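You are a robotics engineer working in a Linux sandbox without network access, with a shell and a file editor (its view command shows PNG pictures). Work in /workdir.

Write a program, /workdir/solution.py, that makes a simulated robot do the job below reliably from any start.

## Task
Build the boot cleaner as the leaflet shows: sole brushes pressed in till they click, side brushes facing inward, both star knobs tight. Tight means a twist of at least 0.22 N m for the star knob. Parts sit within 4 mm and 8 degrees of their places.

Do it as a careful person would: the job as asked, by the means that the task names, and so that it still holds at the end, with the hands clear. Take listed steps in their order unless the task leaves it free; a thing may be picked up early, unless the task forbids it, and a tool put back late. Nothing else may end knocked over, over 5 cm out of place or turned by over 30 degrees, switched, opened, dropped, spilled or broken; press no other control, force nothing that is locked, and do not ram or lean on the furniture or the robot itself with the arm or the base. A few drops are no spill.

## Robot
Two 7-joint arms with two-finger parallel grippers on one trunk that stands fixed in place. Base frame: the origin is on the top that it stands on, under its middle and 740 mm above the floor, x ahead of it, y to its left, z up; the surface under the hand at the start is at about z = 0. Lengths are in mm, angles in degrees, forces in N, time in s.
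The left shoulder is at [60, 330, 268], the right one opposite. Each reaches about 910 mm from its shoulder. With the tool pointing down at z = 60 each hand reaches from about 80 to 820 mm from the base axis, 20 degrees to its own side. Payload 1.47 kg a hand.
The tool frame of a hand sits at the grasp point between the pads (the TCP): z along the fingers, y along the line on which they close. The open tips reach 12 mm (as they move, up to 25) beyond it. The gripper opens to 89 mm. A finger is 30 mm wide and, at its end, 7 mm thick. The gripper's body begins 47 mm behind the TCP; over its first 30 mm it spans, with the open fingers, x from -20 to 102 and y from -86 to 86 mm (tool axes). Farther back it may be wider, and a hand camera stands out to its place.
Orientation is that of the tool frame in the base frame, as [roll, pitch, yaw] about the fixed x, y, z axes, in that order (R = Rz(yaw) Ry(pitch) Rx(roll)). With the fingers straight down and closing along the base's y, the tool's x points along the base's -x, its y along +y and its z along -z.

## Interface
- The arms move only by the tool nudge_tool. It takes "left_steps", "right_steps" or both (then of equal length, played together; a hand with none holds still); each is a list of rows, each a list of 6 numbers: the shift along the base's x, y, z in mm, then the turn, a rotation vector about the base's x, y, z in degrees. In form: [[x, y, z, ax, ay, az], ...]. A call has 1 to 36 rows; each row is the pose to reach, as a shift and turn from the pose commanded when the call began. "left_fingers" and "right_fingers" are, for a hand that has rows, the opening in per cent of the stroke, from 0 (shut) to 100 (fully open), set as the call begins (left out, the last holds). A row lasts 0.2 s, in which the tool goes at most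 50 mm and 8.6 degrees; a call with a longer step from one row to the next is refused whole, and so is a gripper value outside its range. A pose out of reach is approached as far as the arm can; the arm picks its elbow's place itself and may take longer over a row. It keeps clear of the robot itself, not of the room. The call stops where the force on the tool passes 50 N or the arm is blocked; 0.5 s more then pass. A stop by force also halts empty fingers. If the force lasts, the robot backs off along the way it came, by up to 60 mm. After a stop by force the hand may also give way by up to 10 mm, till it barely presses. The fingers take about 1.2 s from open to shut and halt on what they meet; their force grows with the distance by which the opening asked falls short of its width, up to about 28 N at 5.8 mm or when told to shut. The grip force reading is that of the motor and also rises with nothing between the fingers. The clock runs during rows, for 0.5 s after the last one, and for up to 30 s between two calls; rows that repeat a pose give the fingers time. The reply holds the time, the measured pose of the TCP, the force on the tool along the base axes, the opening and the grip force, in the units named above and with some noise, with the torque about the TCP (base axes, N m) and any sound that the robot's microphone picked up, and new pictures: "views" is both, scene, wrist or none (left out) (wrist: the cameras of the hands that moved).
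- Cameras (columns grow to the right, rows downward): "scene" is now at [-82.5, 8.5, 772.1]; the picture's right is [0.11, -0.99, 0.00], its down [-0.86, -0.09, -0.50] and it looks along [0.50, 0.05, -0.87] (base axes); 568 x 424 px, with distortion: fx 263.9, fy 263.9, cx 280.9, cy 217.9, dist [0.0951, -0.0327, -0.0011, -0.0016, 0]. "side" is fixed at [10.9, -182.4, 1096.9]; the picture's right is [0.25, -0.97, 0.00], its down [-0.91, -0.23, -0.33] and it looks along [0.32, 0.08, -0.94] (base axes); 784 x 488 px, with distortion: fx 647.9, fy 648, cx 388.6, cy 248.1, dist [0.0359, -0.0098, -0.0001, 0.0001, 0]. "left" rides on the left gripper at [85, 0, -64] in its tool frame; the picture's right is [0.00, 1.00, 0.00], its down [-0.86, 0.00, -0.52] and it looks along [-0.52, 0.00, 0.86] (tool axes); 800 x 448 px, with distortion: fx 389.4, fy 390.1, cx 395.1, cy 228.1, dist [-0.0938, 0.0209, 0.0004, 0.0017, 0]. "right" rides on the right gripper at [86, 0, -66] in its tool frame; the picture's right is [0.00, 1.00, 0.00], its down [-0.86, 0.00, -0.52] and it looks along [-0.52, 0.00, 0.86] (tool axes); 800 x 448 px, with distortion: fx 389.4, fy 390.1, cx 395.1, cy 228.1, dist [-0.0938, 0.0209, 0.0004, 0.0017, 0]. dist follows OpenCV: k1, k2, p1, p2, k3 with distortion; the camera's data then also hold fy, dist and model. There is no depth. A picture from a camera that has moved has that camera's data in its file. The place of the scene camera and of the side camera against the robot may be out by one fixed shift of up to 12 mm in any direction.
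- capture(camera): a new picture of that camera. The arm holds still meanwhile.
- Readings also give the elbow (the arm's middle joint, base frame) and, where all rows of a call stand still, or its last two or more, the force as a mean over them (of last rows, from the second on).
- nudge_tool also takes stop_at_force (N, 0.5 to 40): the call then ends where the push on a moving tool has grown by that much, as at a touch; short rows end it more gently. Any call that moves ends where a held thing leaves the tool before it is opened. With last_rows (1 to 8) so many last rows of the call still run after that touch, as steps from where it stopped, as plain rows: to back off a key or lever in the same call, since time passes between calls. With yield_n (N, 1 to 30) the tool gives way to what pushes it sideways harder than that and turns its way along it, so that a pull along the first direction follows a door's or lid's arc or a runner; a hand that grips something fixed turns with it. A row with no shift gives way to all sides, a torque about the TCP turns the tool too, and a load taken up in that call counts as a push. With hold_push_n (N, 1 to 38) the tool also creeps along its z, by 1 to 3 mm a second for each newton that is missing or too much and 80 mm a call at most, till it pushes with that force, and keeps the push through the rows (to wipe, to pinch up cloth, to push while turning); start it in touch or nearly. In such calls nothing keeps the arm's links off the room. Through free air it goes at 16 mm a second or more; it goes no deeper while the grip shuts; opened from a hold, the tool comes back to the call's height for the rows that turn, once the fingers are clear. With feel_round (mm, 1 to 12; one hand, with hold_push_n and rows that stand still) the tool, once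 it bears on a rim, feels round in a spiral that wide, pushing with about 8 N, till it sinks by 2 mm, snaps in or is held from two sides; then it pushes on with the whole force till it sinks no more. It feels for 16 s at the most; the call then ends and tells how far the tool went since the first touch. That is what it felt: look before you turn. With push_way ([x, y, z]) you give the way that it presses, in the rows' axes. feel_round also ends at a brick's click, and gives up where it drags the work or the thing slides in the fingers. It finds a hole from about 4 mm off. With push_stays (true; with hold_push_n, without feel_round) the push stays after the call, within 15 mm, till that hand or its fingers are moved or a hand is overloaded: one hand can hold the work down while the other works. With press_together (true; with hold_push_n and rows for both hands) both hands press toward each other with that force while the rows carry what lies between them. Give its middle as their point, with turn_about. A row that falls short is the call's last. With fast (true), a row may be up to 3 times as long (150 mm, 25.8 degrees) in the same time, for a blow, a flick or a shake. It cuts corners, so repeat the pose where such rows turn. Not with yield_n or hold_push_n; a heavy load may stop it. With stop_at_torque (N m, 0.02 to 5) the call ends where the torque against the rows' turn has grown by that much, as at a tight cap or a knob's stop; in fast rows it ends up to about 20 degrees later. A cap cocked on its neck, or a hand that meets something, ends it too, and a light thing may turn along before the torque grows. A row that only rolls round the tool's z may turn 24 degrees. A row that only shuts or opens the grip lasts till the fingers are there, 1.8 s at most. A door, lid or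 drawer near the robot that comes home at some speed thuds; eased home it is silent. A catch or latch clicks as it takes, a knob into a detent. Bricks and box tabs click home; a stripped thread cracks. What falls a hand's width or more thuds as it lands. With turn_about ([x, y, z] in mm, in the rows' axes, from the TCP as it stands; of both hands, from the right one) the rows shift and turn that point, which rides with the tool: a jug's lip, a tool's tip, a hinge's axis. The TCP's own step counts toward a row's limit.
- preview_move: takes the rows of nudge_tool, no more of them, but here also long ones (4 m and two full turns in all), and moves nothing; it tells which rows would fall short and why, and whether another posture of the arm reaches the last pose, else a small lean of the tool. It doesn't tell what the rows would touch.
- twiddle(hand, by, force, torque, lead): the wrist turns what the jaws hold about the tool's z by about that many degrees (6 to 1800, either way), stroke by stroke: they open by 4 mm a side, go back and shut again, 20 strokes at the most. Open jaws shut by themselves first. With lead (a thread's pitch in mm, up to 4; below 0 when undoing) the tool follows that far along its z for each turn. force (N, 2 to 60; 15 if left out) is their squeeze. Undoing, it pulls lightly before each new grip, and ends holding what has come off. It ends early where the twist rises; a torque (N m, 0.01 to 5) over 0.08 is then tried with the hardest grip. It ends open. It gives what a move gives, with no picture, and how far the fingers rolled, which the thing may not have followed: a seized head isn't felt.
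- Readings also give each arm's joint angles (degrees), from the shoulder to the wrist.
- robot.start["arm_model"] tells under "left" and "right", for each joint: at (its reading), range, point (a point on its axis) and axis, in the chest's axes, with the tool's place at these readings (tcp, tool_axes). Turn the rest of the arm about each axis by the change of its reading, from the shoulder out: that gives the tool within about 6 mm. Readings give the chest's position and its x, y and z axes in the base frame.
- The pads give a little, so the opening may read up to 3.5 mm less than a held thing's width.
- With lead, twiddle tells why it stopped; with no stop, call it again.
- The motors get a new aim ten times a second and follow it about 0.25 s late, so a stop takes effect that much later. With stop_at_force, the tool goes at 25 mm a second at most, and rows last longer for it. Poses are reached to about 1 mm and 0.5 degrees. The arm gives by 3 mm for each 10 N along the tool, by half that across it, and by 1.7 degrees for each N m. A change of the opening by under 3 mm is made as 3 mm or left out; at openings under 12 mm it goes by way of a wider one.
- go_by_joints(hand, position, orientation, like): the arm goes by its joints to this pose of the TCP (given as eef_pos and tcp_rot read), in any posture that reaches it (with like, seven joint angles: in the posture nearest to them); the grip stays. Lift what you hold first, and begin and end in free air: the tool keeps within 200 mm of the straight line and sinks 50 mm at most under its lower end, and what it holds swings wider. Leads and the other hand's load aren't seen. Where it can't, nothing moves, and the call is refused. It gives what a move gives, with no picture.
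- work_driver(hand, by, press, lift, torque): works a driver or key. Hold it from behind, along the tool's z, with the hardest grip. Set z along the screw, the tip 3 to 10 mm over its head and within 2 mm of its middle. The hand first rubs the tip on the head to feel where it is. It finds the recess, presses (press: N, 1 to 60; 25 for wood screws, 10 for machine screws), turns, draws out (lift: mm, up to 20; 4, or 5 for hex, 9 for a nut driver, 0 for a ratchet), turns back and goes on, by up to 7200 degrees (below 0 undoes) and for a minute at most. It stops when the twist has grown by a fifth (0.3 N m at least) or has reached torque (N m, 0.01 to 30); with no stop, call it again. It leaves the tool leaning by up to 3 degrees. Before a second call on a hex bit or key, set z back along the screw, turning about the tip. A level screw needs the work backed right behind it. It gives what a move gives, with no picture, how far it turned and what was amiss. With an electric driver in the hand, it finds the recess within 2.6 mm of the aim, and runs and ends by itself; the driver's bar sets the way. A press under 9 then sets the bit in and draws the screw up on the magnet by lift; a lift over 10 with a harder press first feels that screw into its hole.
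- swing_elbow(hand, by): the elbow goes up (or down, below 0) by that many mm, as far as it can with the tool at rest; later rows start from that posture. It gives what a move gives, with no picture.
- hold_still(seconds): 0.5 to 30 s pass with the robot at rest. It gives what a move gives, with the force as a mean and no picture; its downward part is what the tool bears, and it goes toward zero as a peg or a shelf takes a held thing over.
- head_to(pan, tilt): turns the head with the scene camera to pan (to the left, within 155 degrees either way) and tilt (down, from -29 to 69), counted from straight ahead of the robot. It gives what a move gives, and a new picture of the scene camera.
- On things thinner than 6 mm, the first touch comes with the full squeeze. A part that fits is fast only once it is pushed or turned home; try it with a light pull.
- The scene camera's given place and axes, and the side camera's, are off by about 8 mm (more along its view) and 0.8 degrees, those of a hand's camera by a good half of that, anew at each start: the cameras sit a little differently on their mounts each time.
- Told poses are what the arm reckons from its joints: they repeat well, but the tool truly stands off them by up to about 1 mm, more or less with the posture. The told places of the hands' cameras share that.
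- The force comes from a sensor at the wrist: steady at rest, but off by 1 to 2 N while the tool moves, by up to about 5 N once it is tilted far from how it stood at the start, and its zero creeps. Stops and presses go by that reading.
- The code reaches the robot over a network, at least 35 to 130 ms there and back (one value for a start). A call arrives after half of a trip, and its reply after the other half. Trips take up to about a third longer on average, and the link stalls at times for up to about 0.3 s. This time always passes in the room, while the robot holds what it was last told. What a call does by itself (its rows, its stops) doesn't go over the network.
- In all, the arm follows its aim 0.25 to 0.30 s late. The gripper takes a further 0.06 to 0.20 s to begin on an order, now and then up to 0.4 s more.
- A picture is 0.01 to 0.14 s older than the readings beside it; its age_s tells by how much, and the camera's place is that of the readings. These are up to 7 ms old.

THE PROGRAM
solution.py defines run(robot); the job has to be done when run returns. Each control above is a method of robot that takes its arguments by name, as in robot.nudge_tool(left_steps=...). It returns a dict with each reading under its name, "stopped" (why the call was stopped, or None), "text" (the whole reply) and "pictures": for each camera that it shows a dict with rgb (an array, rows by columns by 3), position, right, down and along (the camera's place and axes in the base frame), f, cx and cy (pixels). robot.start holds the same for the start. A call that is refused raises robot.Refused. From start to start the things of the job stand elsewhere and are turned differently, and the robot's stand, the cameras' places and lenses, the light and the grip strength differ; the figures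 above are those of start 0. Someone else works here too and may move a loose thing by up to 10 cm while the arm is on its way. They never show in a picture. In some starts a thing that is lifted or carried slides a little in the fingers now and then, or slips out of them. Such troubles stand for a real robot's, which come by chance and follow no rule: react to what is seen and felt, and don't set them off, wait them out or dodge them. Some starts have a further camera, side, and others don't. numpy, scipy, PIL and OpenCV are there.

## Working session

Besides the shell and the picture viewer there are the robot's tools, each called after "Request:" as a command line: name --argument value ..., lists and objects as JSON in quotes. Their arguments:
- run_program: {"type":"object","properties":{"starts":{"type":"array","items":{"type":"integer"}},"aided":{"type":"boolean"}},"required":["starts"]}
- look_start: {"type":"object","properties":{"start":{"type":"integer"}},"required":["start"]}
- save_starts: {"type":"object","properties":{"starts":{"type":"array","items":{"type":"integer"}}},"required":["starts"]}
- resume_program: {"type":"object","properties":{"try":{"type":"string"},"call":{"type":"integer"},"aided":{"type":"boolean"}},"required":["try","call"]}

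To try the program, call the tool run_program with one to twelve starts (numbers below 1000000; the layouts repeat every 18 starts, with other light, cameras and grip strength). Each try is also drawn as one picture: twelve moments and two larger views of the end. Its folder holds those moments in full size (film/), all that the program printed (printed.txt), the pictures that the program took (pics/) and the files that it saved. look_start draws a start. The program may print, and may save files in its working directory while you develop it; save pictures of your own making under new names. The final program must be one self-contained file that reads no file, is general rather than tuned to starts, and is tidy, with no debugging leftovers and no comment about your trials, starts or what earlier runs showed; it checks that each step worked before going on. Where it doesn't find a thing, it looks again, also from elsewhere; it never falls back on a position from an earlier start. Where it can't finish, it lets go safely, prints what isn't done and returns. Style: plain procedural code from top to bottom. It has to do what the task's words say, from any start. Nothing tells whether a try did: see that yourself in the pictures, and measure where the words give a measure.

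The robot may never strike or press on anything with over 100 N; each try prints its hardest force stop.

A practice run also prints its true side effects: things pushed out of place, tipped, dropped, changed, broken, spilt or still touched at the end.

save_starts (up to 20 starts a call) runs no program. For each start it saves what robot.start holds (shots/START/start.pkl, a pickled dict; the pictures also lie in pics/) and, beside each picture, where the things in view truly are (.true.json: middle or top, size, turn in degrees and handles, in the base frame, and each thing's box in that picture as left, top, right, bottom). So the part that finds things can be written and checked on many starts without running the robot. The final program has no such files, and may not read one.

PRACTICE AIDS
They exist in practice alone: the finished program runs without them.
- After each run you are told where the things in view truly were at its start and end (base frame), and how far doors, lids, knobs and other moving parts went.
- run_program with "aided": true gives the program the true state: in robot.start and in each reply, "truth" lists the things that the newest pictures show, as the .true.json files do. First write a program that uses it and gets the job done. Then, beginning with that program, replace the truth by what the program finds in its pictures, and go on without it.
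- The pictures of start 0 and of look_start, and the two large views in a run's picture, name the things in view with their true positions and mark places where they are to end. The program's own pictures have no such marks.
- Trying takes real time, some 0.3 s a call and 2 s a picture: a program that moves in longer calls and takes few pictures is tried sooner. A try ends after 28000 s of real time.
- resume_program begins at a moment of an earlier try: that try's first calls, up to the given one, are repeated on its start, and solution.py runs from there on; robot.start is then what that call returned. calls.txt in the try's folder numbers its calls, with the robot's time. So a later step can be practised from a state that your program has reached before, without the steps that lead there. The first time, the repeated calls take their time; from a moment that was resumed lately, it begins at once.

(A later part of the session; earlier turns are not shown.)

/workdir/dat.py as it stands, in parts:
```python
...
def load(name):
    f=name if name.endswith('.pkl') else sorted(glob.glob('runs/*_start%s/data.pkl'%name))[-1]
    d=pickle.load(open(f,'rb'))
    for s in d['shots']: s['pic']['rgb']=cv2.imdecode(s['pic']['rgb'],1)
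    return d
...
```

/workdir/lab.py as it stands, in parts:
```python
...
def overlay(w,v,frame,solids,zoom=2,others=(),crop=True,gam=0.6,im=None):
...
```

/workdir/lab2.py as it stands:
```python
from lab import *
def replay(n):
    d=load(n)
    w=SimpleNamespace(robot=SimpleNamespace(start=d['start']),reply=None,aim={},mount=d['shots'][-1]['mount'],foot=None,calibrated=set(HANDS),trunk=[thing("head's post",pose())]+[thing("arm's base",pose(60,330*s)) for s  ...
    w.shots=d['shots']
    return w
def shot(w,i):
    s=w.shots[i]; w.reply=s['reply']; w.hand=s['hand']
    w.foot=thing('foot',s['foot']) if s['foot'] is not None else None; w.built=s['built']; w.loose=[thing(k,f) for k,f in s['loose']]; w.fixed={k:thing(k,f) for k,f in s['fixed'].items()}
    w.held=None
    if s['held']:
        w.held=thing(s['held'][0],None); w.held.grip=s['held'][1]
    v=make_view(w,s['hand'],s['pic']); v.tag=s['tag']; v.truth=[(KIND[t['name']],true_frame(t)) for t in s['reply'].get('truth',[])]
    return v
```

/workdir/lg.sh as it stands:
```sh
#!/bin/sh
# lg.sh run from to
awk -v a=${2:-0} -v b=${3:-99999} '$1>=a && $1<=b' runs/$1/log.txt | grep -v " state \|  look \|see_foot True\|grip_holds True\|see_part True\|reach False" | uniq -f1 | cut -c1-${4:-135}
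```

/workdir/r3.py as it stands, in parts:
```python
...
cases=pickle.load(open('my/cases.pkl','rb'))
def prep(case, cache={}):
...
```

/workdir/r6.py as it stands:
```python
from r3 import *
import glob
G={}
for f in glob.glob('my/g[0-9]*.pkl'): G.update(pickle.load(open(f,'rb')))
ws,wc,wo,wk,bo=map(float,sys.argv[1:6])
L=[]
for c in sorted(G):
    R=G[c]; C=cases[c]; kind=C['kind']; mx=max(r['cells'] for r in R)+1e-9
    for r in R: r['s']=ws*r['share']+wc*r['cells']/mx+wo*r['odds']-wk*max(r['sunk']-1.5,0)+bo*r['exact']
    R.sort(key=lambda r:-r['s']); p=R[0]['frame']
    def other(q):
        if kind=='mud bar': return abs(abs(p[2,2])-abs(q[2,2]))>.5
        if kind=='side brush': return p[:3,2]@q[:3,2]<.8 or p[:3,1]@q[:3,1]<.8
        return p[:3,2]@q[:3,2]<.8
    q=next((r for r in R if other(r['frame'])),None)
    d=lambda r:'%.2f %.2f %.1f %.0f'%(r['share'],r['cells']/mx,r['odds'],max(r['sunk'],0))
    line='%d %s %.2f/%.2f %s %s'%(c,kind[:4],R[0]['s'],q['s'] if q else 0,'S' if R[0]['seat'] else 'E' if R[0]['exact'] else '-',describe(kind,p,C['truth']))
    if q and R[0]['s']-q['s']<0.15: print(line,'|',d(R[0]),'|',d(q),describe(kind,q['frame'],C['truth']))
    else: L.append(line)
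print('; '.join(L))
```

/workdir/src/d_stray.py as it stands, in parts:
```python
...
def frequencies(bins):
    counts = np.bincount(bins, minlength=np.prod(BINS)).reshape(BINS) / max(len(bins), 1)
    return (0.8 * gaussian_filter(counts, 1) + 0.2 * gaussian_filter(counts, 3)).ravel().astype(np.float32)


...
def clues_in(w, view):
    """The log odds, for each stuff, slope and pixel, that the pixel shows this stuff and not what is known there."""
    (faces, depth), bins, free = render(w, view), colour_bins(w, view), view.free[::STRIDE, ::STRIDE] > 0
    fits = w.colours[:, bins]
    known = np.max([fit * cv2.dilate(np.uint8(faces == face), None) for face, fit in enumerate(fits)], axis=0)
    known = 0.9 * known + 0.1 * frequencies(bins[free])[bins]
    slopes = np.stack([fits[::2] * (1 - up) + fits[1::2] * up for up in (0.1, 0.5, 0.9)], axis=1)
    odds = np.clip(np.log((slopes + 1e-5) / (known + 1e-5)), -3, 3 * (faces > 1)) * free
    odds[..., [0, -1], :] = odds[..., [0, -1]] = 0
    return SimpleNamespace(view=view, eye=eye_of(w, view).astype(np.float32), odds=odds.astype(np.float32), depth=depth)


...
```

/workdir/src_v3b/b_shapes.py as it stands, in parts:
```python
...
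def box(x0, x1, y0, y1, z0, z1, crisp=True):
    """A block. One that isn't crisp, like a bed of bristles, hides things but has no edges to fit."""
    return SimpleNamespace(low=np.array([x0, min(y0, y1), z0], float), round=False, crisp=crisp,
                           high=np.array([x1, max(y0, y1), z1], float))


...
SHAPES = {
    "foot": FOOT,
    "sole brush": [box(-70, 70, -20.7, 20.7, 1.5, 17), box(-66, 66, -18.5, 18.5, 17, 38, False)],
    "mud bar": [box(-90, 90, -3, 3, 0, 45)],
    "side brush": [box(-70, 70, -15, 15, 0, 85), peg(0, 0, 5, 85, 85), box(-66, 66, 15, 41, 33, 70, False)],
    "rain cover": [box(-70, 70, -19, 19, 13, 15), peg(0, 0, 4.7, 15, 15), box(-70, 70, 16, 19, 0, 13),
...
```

```bash
cd /workdir && python3 - <<'E'
s=open('src/d_stray.py').read()
s=s.replace('''    known = 0.9 * known + 0.1 * frequencies(bins[free])[bins]
''','''    known = 0.9 * known + 0.1 * frequencies(bins[free])[bins] + 0.05 * fits[4:].max(axis=0)
''')
open('src/d_stray.py','w').write(s)
E
export OMP_NUM_THREADS=1 OPENBLAS_NUM_THREADS=1; (python3 r5.py 0 40 &  python3 r5.py 40 74; wait); python3 r6.py 0.5 0.5 0.35 0.02 0.1 | cut -c1-2900; python3 - <<'E'
import pickle,glob,numpy as np
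G={}
for f in glob.glob('my/g[0-9]*.pkl'): G.update(pickle.load(open(f,'rb')))
for c in (15,54,19):
    for r in sorted(G[c],key=lambda r:-r['share'])[:20]:
        if r['exact'] or r['share']>max(q['share'] for q in G[c])-0.02: print(c,r['exact'],'%.2f %d %.2f %.1f'%(r['share'],r['cells'],r['odds'],r['sunk']),r['frame'][:3,3].round(),r['frame'][2,:3].round(2))
E
```

```text
7 side 1.49/1.42 E (1 -1 0 t0) | 0.97 0.84 1.4 -0 | 0.96 0.86 1.2 -0 (1 -1 -1 t180)
23 side 1.66/1.65 E (-1 1 0 t0) | 0.92 1.00 1.7 -0 | 0.92 1.00 1.7 -0 (-1 1 0 t0)
25 rain 1.07/0.95 - (-1 0 2 t1) | 0.57 0.98 0.9 2 | 0.50 0.81 0.8 1 (-1 1 0 t-24)
26 rain 1.00/1.00 - (-1 -1 -1 t2) | 0.61 1.00 0.6 1 | 0.62 1.00 0.5 1 (-1 -2 -2 t-18)
35 side 1.26/1.11 - (0 2 -1 t0) | 0.86 0.99 1.2 6 | 0.86 0.92 0.6 0 (12 3 22 t0)
50 star 1.45/1.30 - (-1 0 1 t2) | 0.87 1.00 1.5 0 | 0.63 0.95 1.4 0 (-1 0 13 t178)
51 mud  0.52/0.52 - (-147 167 62 t71) | 0.04 1.00 0.0 0 | 0.04 1.00 0.0 0 (-156 174 80 t25)
53 side 1.59/1.52 E (1 0 0 t0) | 0.95 0.99 1.5 -0 | 0.95 1.00 1.3 -0 (1 0 0 t180)
58 star 0.69/0.57 - (-1 0 4 t67) | 0.38 1.00 -0.0 1 | 0.33 0.86 -0.0 3 (6 -2 9 t111)
61 sole 0.93/0.79 - (4 3 -6 t-1) | 0.66 0.72 0.7 2 | 0.70 0.71 0.8 10 (2 -2 -12 t34)
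0 sole 1.60/0.86 E (-1 1 1 t0); 1 mud  1.94/0.00 - (-1 1 -1 t0); 2 rain 1.88/1.56 E (0 0 0 t0); 3 rain 1.98/1.60 E (0 0 0 t0); 4 sole 1.53/0.64 S (-1 0 -2 t-3); 5 sole 1.64/0.53 S (0 -1 1 t0); 6 sole 1.73/1.04 E at [ 225. -150.   18.] t180; 8 rain 1.90/1.55 E (1 0 0 t0); 9 rain 1.90/1.58 E (0 0 0 t0); 10 rain 2.11/1.59 E (0 0 0 t0); 11 sole 1.71/0.45 - (-1 0 0 t0); 12 sole 1.85/0.46 E (-1 0 -1 t0); 13 sole 1.51/0.94 - (-2 1 0 t1); 14 mud  1.90/0.00 - (-2 3 0 t0); 15 mud  2.20/0.00 - (0 1 -1 t0); 16 mud  2.14/0.00 E (-2 3 0 t0); 17 mud  2.27/0.00 E (1 1 0 t0); 18 mud  1.92/0.00 - (0 0 2 t7); 19 mud  1.97/0.00 - (1 0 3 t-10); 20 sole 1.43/0.78 - (0 1 0 t1); 21 side 1.25/1.08 - (-1 0 0 t0); 22 side 1.14/0.96 - (-1 1 0 t1); 24 rain 1.77/1.47 E (0 -1 0 t0); 27 sole 1.58/0.42 E (0 0 -1 t0); 28 sole 1.34/0.68 - (0 1 -1 t3); 29 sole 1.18/0.60 - (0 1 1 t1); 30 mud  1.98/0.00 - (1 2 0 t0); 31 mud  2.17/0.00 E (0 2 0 t0); 32 mud  1.89/0.00 - (0 1 -1 t1); 33 mud  2.06/0.00 E (0 2 0 t0); 34 side 1.46/1.22 - (1 1 0 t0); 36 side 1.43/1.13 - (0 1 1 t0); 37 rain 1.51/1.27 E (-1 1 -1 t0); 38 star 1.37/0.85 - at [213. -45.  12.] t178; 39 star 1.41/0.89 - at [ 374. -188.   11.] t179; 40 star 1.50/1.21 - (0 1 0 t0); 41 star 1.56/1.22 - (1 1 0 t0); 42 sole 1.69/1.01 - (0 0 0 t1); 43 sole 1.62/1.06 S (-1 0 1 t0); 44 rain 1.88/1.66 E (-1 0 0 t0); 45 rain 1.47/1.22 - (-1 0 -1 t0); 46 rain 1.72/1.52 E at [530. 299.   8.] t180; 47 rain 1.83/1.52 E (-1 1 0 t0); 48 star 1.29/1.03 - (-1 0 0 t2); 49 star 0.81/0.58 - (-3 1 12 t70); 52 mud  1.23/0.00 - (2 0 -1 t0); 54 side 1.57/1.05 - (1 1 0 t-1); 55 rain 0.41/0.19 - (216 -64 19 t19); 56 rain 1.09/0.87 E (2 1 0 t0); 57 rain 1.77/1.43 E (2 1 0 t0); 59 star 1.33/1.14 S (1 1 -1 t0); 60 sole 1.26/0.77 - (-1 1 1 t1); 62 sole 1.43/0.99 - (1 -1 -1 t4); 63 sole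 1.52/0.88 - (0 -1 -1 t4); 64 sole 1.69/1.02 E (0 -1 1 t0); 65 sole 1.50/0.69 E (0 0 1 t0); 66 sole 1.67/1.13 E (0 -1 1 t0); 67 mud  1.98/0.00 - (1 -1 0 t-1); 68 mud  2.11/0.00 E (0 0 0 t0); 69 mud  1.93/0.00 - (0 0 0 t1); 70 mud  2.11/0.00 E (0 1 0 t0); 71 rain 1.91/1.34 E (0 -1 0 t0); 72 rain 1.77/1.39 E (0 1 0 t0); 73 rain 1.51/1.23 E at [382.  37.   8.] t180
15 False 0.86 436 3.63 1.6 [ 310. -117.    1.] [-0.   -1.    0.01]
15 False 0.85 432 3.58 1.8 [ 310. -117.    1.] [-0.   -1.    0.02]
15 False 0.85 434 3.57 1.8 [ 308. -162.    2.] [-0.    1.   -0.01]
15 False 0.85 432 3.58 1.9 [ 308. -162.    2.] [-0.    1.   -0.02]
15 False 0.85 431 3.56 1.9 [ 308. -162.    2.] [ 0.   -1.   -0.02]
15 False 0.85 433 3.53 1.8 [ 310. -117.    1.] [0.   1.   0.01]
15 False 0.85 433 3.53 1.9 [ 310. -117.    1.] [0.   1.   0.02]
15 True 0.70 359 3.75 -0.0 [ 310. -117.    3.] [0. 1. 0.]
15 True 0.70 360 3.75 -0.0 [ 308. -162.    3.] [0. 1. 0.]
15 True 0.69 358 3.75 -0.0 [ 308. -162.    3.] [0. 1. 0.]
15 True 0.69 358 3.75 -0.0 [ 310. -117.    3.] [0. 1. 0.]
54 False 0.92 531 0.90 12.5 [ 326. -138.   62.] [-0.  -0.8 -0.6]
54 False 0.92 531 1.76 1.8 [ 328. -206.   12.] [ 0.  -0.8  0.6]
54 True 0.69 391 1.65 -0.0 [ 328. -205.   12.] [ 0.   -0.79  0.62]
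54 True 0.40 165 0.53 4.8 [ 327. -128.   15.] [0. 1. 0.]
54 True 0.35 188 1.09 -0.0 [ 327. -141.   75.] [ 0.   -0.79 -0.62]
54 True 0.34 185 1.09 -0.0 [ 327. -141.   75.] [ 0.   -0.79 -0.62]
54 True 0.21 81 0.44 4.8 [ 334. -127.   15.] [0. 1. 0.]
54 True 0.21 111 0.92 4.1 [ 325. -124.   12.] [ 0.   -0.79  0.62]
19 False 0.88 281 3.11 4.1 [236.  15.   2.] [ 0.   -0.98  0.18]
19 True 0.79 208 2.77 3.8 [236.  15.   3.] [0. 1. 0.]
19 True 0.79 208 2.77 3.8 [236.  15.   3.] [0. 1. 0.]
19 True 0.79 208 2.77 3.8 [236.  15.   3.] [0. 1. 0.]
19 True 0.79 208 2.87 3.8 [280.  20.   3.] [0. 1. 0.]
19 True 0.78 208 2.87 3.8 [280.  20.   3.] [0. 1. 0.]
```

```bash
cd /workdir && cat > r7.py <<'E'
from r3 import *
import glob
G={}
for f in glob.glob('my/g[0-9]*.pkl'): G.update(pickle.load(open(f,'rb')))
rows=[]
for c in (23,7):
    C=cases[c]; kind=C['kind']; w,vs=prep(C)
    R=sorted(G[c],key=lambda r:-r['share']-r['odds']); p=R[0]['frame']
    S=[box(*np.ravel([s.low,s.high],'F'),'wood') for s in SHAPES[kind][:2]]
    ims=[];ev=[]
    for v in vs[:4]:
        im=overlay(w,v,p,S,2,gam=1.0)
        cl=clues_in(w,v); o=cv2.resize(cl.odds[6].max(0)-cl.odds[4].max(0),None,fx=6,fy=6,interpolation=0)[:896,:1600]
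        e=overlay(w,v,p,S,2,im=np.dstack([(-o).clip(0,3)*85,o.clip(0,3)*60,o.clip(0,3)*85]).astype(np.uint8))
        for L,i in ((ims,im),(ev,e)):
            k=min(280/i.shape[0],380/i.shape[1]); i=cv2.resize(i,None,fx=k,fy=k)
            L.append(np.pad(i,((0,281-i.shape[0]),(0,381-i.shape[1]),(0,0))))
    rows+=[np.hstack(ims),np.hstack(ev)]
cv2.imwrite('my/a.png',np.vstack(rows))
E
python3 r7.py
```

```text
(no output)
```

View /workdir/my/a.png

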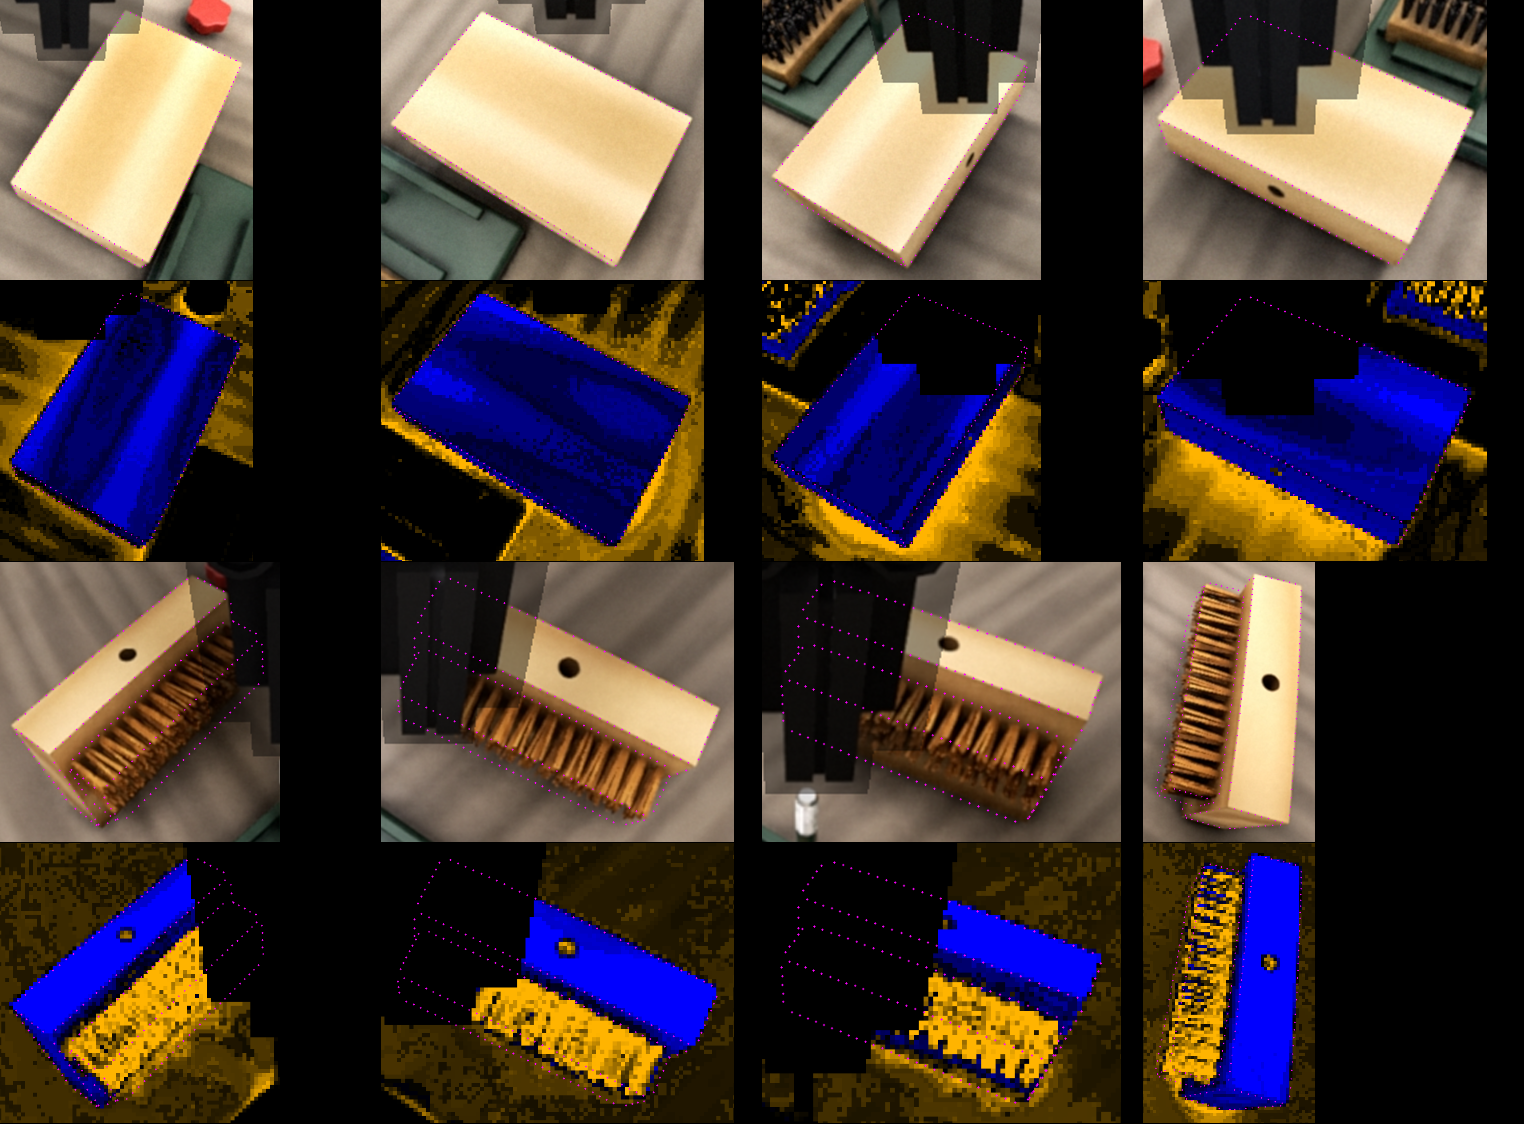

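```bash
cd /workdir && export OMP_NUM_THREADS=1 OPENBLAS_NUM_THREADS=1; (python3 t23.py runs/024_start{38,39,40,41,42,43} runs/022_start3{0,1,2,3} > my/o1.txt 2>&1 &  python3 t23.py runs/022_start3{5,6,7} runs/018_start34 runs/01[0-6]_* > my/o2.txt 2>&1; wait); cat my/o1.txt my/o2.txt | cut -c1-200; grep -h see_seated runs/0{18,19,2}*/log.txt | awk '{print $NF}' | sort -n | head -12 | tr '\n' ' '; grep -h "see_part" runs/0{18,19,2}*/log.txt | awk '{print $NF}' | sort -n | head -20 | tr '\n' ' '
```

```text
024_start38 so 0.98(0.79 0.59)/0.43(0.29 0.29) mu 1.10(0.75 0.72)/0.35(0.35 0.17) si 1.18(0.56 0.90)/0.36(0.27 0.22) ra 1.13(0.60 0.83)/0.41(0.15 0.34) st 1.32(0.92 0.86)/0.97(0.24 0.85)
024_start39 so 1.00(0.88 0.56)/0.45(0.32 0.29) mu 0.96(0.69 0.61)/0.30(0.34 0.13) si 1.22(0.68 0.88)/0.37(0.28 0.23) ra 1.27(0.91 0.81)/0.53(0.18 0.44) st 1.35(0.99 0.86)/0.61(0.24 0.49)
024_start40 so 1.03(0.82 0.62)/0.56(0.35 0.38) mu 1.11(0.70 0.76)/0.35(0.30 0.20) si 1.28(0.92 0.82)/0.41(0.30 0.26) ra 1.30(0.93 0.84)/0.42(0.23 0.30) st 1.36(0.98 0.87)/0.67(0.25 0.55)
024_start41 so 0.98(0.86 0.55)/0.71(0.52 0.45) mu 1.03(0.69 0.69)/0.37(0.29 0.22) si 1.13(0.85 0.71)/0.33(0.31 0.17) ra 1.10(0.80 0.70)/0.54(0.23 0.43) st 1.35(1.00 0.85)/0.58(0.25 0.45)
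024_start42 so 0.93(0.80 0.53)/0.68(0.39 0.48) mu 0.80(0.69 0.45)/0.35(0.22 0.24) si 0.99(0.75 0.61)/0.37(0.30 0.23) ra 0.94(0.76 0.56)/0.32(0.20 0.22) st 1.15(0.99 0.66)/0.53(0.24 0.41)
024_start43 so 1.13(0.84 0.71)/0.58(0.25 0.45) mu 1.15(0.74 0.78)/0.44(0.37 0.25) si 1.35(0.86 0.92)/0.47(0.36 0.29) ra 1.30(0.94 0.83)/0.47(0.22 0.36) st 1.35(1.00 0.85)/0.50(0.24 0.38)
022_start30 so 0.96(0.82 0.54)/0.73(0.49 0.48) mu 1.05(0.67 0.71)/0.34(0.20 0.24) si 1.28(0.88 0.84)/0.39(0.27 0.25) ra 1.17(0.77 0.78)/0.55(0.19 0.46) st 1.25(0.99 0.75)/0.61(0.24 0.49)
022_start31 so 1.08(0.89 0.64)/0.51(0.43 0.30) mu 1.02(0.74 0.65)/0.38(0.26 0.25) si 1.34(0.87 0.91)/0.46(0.31 0.30) ra 1.31(0.92 0.85)/0.43(0.19 0.34) st 1.30(0.96 0.82)/0.67(0.24 0.55)
022_start32 so 1.21(0.89 0.77)/0.59(0.42 0.38) mu 1.11(0.68 0.77)/0.33(0.23 0.21) si 1.29(0.88 0.85)/0.42(0.37 0.23) ra 1.32(0.92 0.86)/0.41(0.19 0.31) st 1.35(0.99 0.86)/0.58(0.23 0.46)
022_start33 so 1.10(0.83 0.68)/0.66(0.42 0.45) mu 0.89(0.67 0.56)/0.28(0.22 0.17) si 1.02(0.91 0.56)/0.48(0.33 0.32) ra 1.18(0.88 0.74)/0.57(0.20 0.47) st 1.12(0.99 0.62)/0.84(0.24 0.72)
022_start35 so 1.11(0.83 0.69)/0.61(0.35 0.43) mu 1.16(0.69 0.82)/0.42(0.39 0.22) si 1.21(0.90 0.77)/0.43(0.25 0.31) ra 1.21(0.80 0.81)/0.41(0.26 0.27) st 1.34(1.00 0.84)/1.03(0.24 0.91)
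022_start36 so 1.05(0.77 0.67)/0.64(0.40 0.44) mu 1.06(0.68 0.72)/0.28(0.30 0.13) si 0.99(0.31 0.83)/0.39(0.31 0.23) ra 1.02(0.89 0.58)/0.34(0.20 0.24) st 1.24(0.99 0.74)/0.42(0.24 0.30)
022_start37 so 0.96(0.80 0.56)/0.79(0.48 0.55) mu 1.03(0.72 0.67)/0.33(0.24 0.21) si 1.24(0.70 0.89)/0.37(0.25 0.25) ra 1.18(0.60 0.88)/0.36(0.18 0.27) st 1.38(0.99 0.89)/0.93(0.24 0.81)
018_start34 so 0.97(0.84 0.55)/0.58(0.49 0.33) mu 0.83(0.68 0.49)/0.30(0.26 0.17) si 1.17(0.88 0.74)/0.35(0.25 0.23) ra 1.21(0.89 0.76)/0.37(0.22 0.26) st 1.23(0.99 0.74)/0.61(0.25 0.49)
0.00 see_seated see_seated see_seated see_seated see_seated see_seated see_seated see_seated see_seated see_seated see_seated 0.00 0.00 see_part see_part see_part see_part see_part see_part see_part see_part see_part see_part see_part see_part see_part see_part see_part see_part see_part see_part grep: runs/019*/log.txt: No such file or directory
grep: runs/019*/log.txt: No such file or directory
```

```bash
cd /workdir && ./lg.sh 024_start39 1330 99999 150 | grep -v reply | grep -A28 "INJECTED DROP star" | head -50; ./lg.sh 024_start33 500 600 150
```

```text
 502.9   identify mud bar 4 ('[210 13 3 97 90]', True, False)
 502.9     TRUTH mine [232 16 3] true ([234.0, 13.0, 3.0], -83.0, 90)
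 502.9 PLAN mud bar [210 13 3] tilt 90 right 0 w 51.0 side -90 via
 524.6     reply r [226.6 65.7 27.0] err [0 0 3] F [0 -0 1] o 51.7 F  
 536.1  close_on False  0.51
 536.1 take RAISED Lost couldn't be gripped as it lies
 550.6   identify mud bar 4 ('[270 17 3 -85 92]', False, False)
 550.6     TRUTH mine [248 15 2] true ([247.0, 14.0, 3.0], -85.0, 90)
 550.6 PLAN mud bar [270 17 3] tilt 92 right 0 w 69.0 side -90 via
 569.0     reply r [244.4 39.2 29.5] err [-1 -0 6] F [-0 0 2] o 68.7 F  
 580.5  close_on False  0.95
 580.5 take RAISED Lost couldn't be gripped as it lies
 594.8   identify mud bar 4 ('[270 17 8 -85 99]', False, False)
 594.8     TRUTH mine [248 15 4] true ([247.0, 14.0, 3.0], -85.0, 90)
 594.8 PLAN mud bar [270 17 8] tilt 99 right 0 w 57.0 side -90 via
```

```bash
cd /workdir && wc -l src/*.py && grep -n "def " src/f_see.py | tr '\n' ' ' | cut -c1-1500; grep -h "see_seated \(True\|False\)" runs/0{18,2}*/log.txt | awk '{print $NF}' | sort -n | head -12 | tr '\n' ' '; echo; grep -h "see_part \(True\|False\)" runs/0{18,2}*/log.txt | awk '{print $NF}' | sort -n | head -20 | tr '\n' ' '; ./lg.sh 024_start39 0 99999 150 | grep -v reply | grep -A32 "INJECTED DROP star" | head -45
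```

```text
  102 src/a_head.py
  136 src/b_arm.py
  161 src/b_shapes.py
   87 src/c_view.py
  151 src/d_find.py
  133 src/d_stray.py
  213 src/e_plan.py
  344 src/f_see.py
  280 src/g_steps.py
 1607 total
4:def travel(w, hand, goal, swivel=0, width=None): 22:def ways_to(w, goal): 48:def haul(w, goal): 56:def park(w, hand): 63:def use(w, hand): 85:def look(w): 90:def look_from(w, hand, goals): 96:def look_round(w, places): 106:def look_about(w, frame): 121:def best_fit(w, views, starts, solids, slack, reaches=(6, 4, 3, 2), others=()): 125:def spins(kind, frame): 130:def settle(w, views, kind, frame, others=()): 137:def calibrate(w, hand, views): 152:def list_parts(w, views): 171:def survey(w): 194:def around(frame, by): 199:def is_known(w, kind, frame, but=None): 205:def resting(w, kind, frame): 214:def guesses(w, views, kind, area): 232:def identify(w, views, kind, area): 237:def search(w, kind, last): 249:def see_part(w, part): 265:def see_between(w, part, grasp): 286:def grain(view): 291:def grip_holds(view, marks): 302:def see_foot(w, view): 312:def locate_foot(w, views): 325:def find_foot_again(w): 338:def see_seated(w, part, place): 
0.00 0.21 0.43 0.59 0.59 0.66 0.67 0.67 0.68 0.69 0.70 0.73 
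0.00 0.00 0.34 0.37 0.40 0.50 0.51 0.52 0.53 0.53 0.53 0.53 0.57 0.57 0.57 0.58 0.59 0.62 0.65 0.66 1188.4 INJECTED DROP star knob [385 -24 123]
1190.5 fetch RAISED Lost was dropped on purpose
1204.1   identify star knob 4 ('[213 -45 24 -27 180]', True, False)
1204.1     TRUTH mine [213 -45 12] true None
1204.1 PLAN star knob [528 289 0] tilt 0 left 0 w 59.5 side 0 direct
1242.0  close_on True [-0.0 -0.4 -0.3 0.0 0.0 0.0] 0.62
1248.8   haul True [364 58 159]
1255.0   takes_thread False
1255.8   grip_holds False 64:3.5 24:2.6
1255.8  lower_into False 117.1 [0 -108]
1255.8 PUT DOWN
1264.1   haul True [370 -100 57]
1269.5  put down at [370 -100 144]
1269.5 PLAN star knob [370 -100 0] tilt 0 right 0 w 59.5 side 0 direct
1290.5  close_on False  0.86
1290.5 PLAN star knob [370 -97 0] tilt 0 right 0 w 59.5 side 0 direct
1294.3 PLAN star knob [376 -8 0] tilt 0 right 0 w 59.5 side 0 direct
1307.2  close_on True [-0.0 0.3 -0.2 0.0 0.0 -0.0] 0.67
1311.6 INJECTED DROP star knob [378 37 139]
1313.6 fetch RAISED Lost was dropped on purpose
1326.0   identify star knob 4 None
1326.0     TRUTH []
1392.4   identify star knob 10 ('[374 -188 24 -0 180]', True, False)
1392.4     TRUTH mine [374 -188 12] true None
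1437.6   identify star knob 4 ('[373 -188 24 1 180]', True, False)
1437.6     TRUTH mine [373 -188 12] true None
1437.6 PLAN star knob [373 -188 24] tilt 180 right 0 w 59.5 side 0 via
1480.3  close_on True [-1.6 0.6 2.8 0.0 -0.0 -0.0] 0.61
1480.3 PUT DOWN
1489.7   haul True [372 -184 51]
1495.1 put_down RAISED Lost has yet to be turned up
1511.1   identify star knob 4 ('[372 -177 19 -160 94]', True, False)
1511.1     TRUTH mine [364 -165 17] true None
1511.1 PLAN star knob [372 -177 19] tilt 94 right 0 w 59.5 side 0 via
1556.0  close_on True [0.2 0.2 -0.1 0.0 -0.0 0.0] 0.66
1556.0 PUT DOWN
1564.1   haul True [353 -144 56]
1569.8  put down at [390 -201 119]
1569.8 PLAN star knob [350 -140 0] tilt 0 right 0 w 59.5 side 0 direct
1580.6  close_on True [-0.4 0.8 -0.2 0.0 0.0 0.0] 0.66
1585.0   haul True [364 58 158]
1590.9   takes_thread True
1590.9  lower_into True 107.5 [0 -108]
1756.6  tighten True
1758.5 PLAN star knob [213 -45 24] tilt 180 right 0 w 59.5 side 0 via
```

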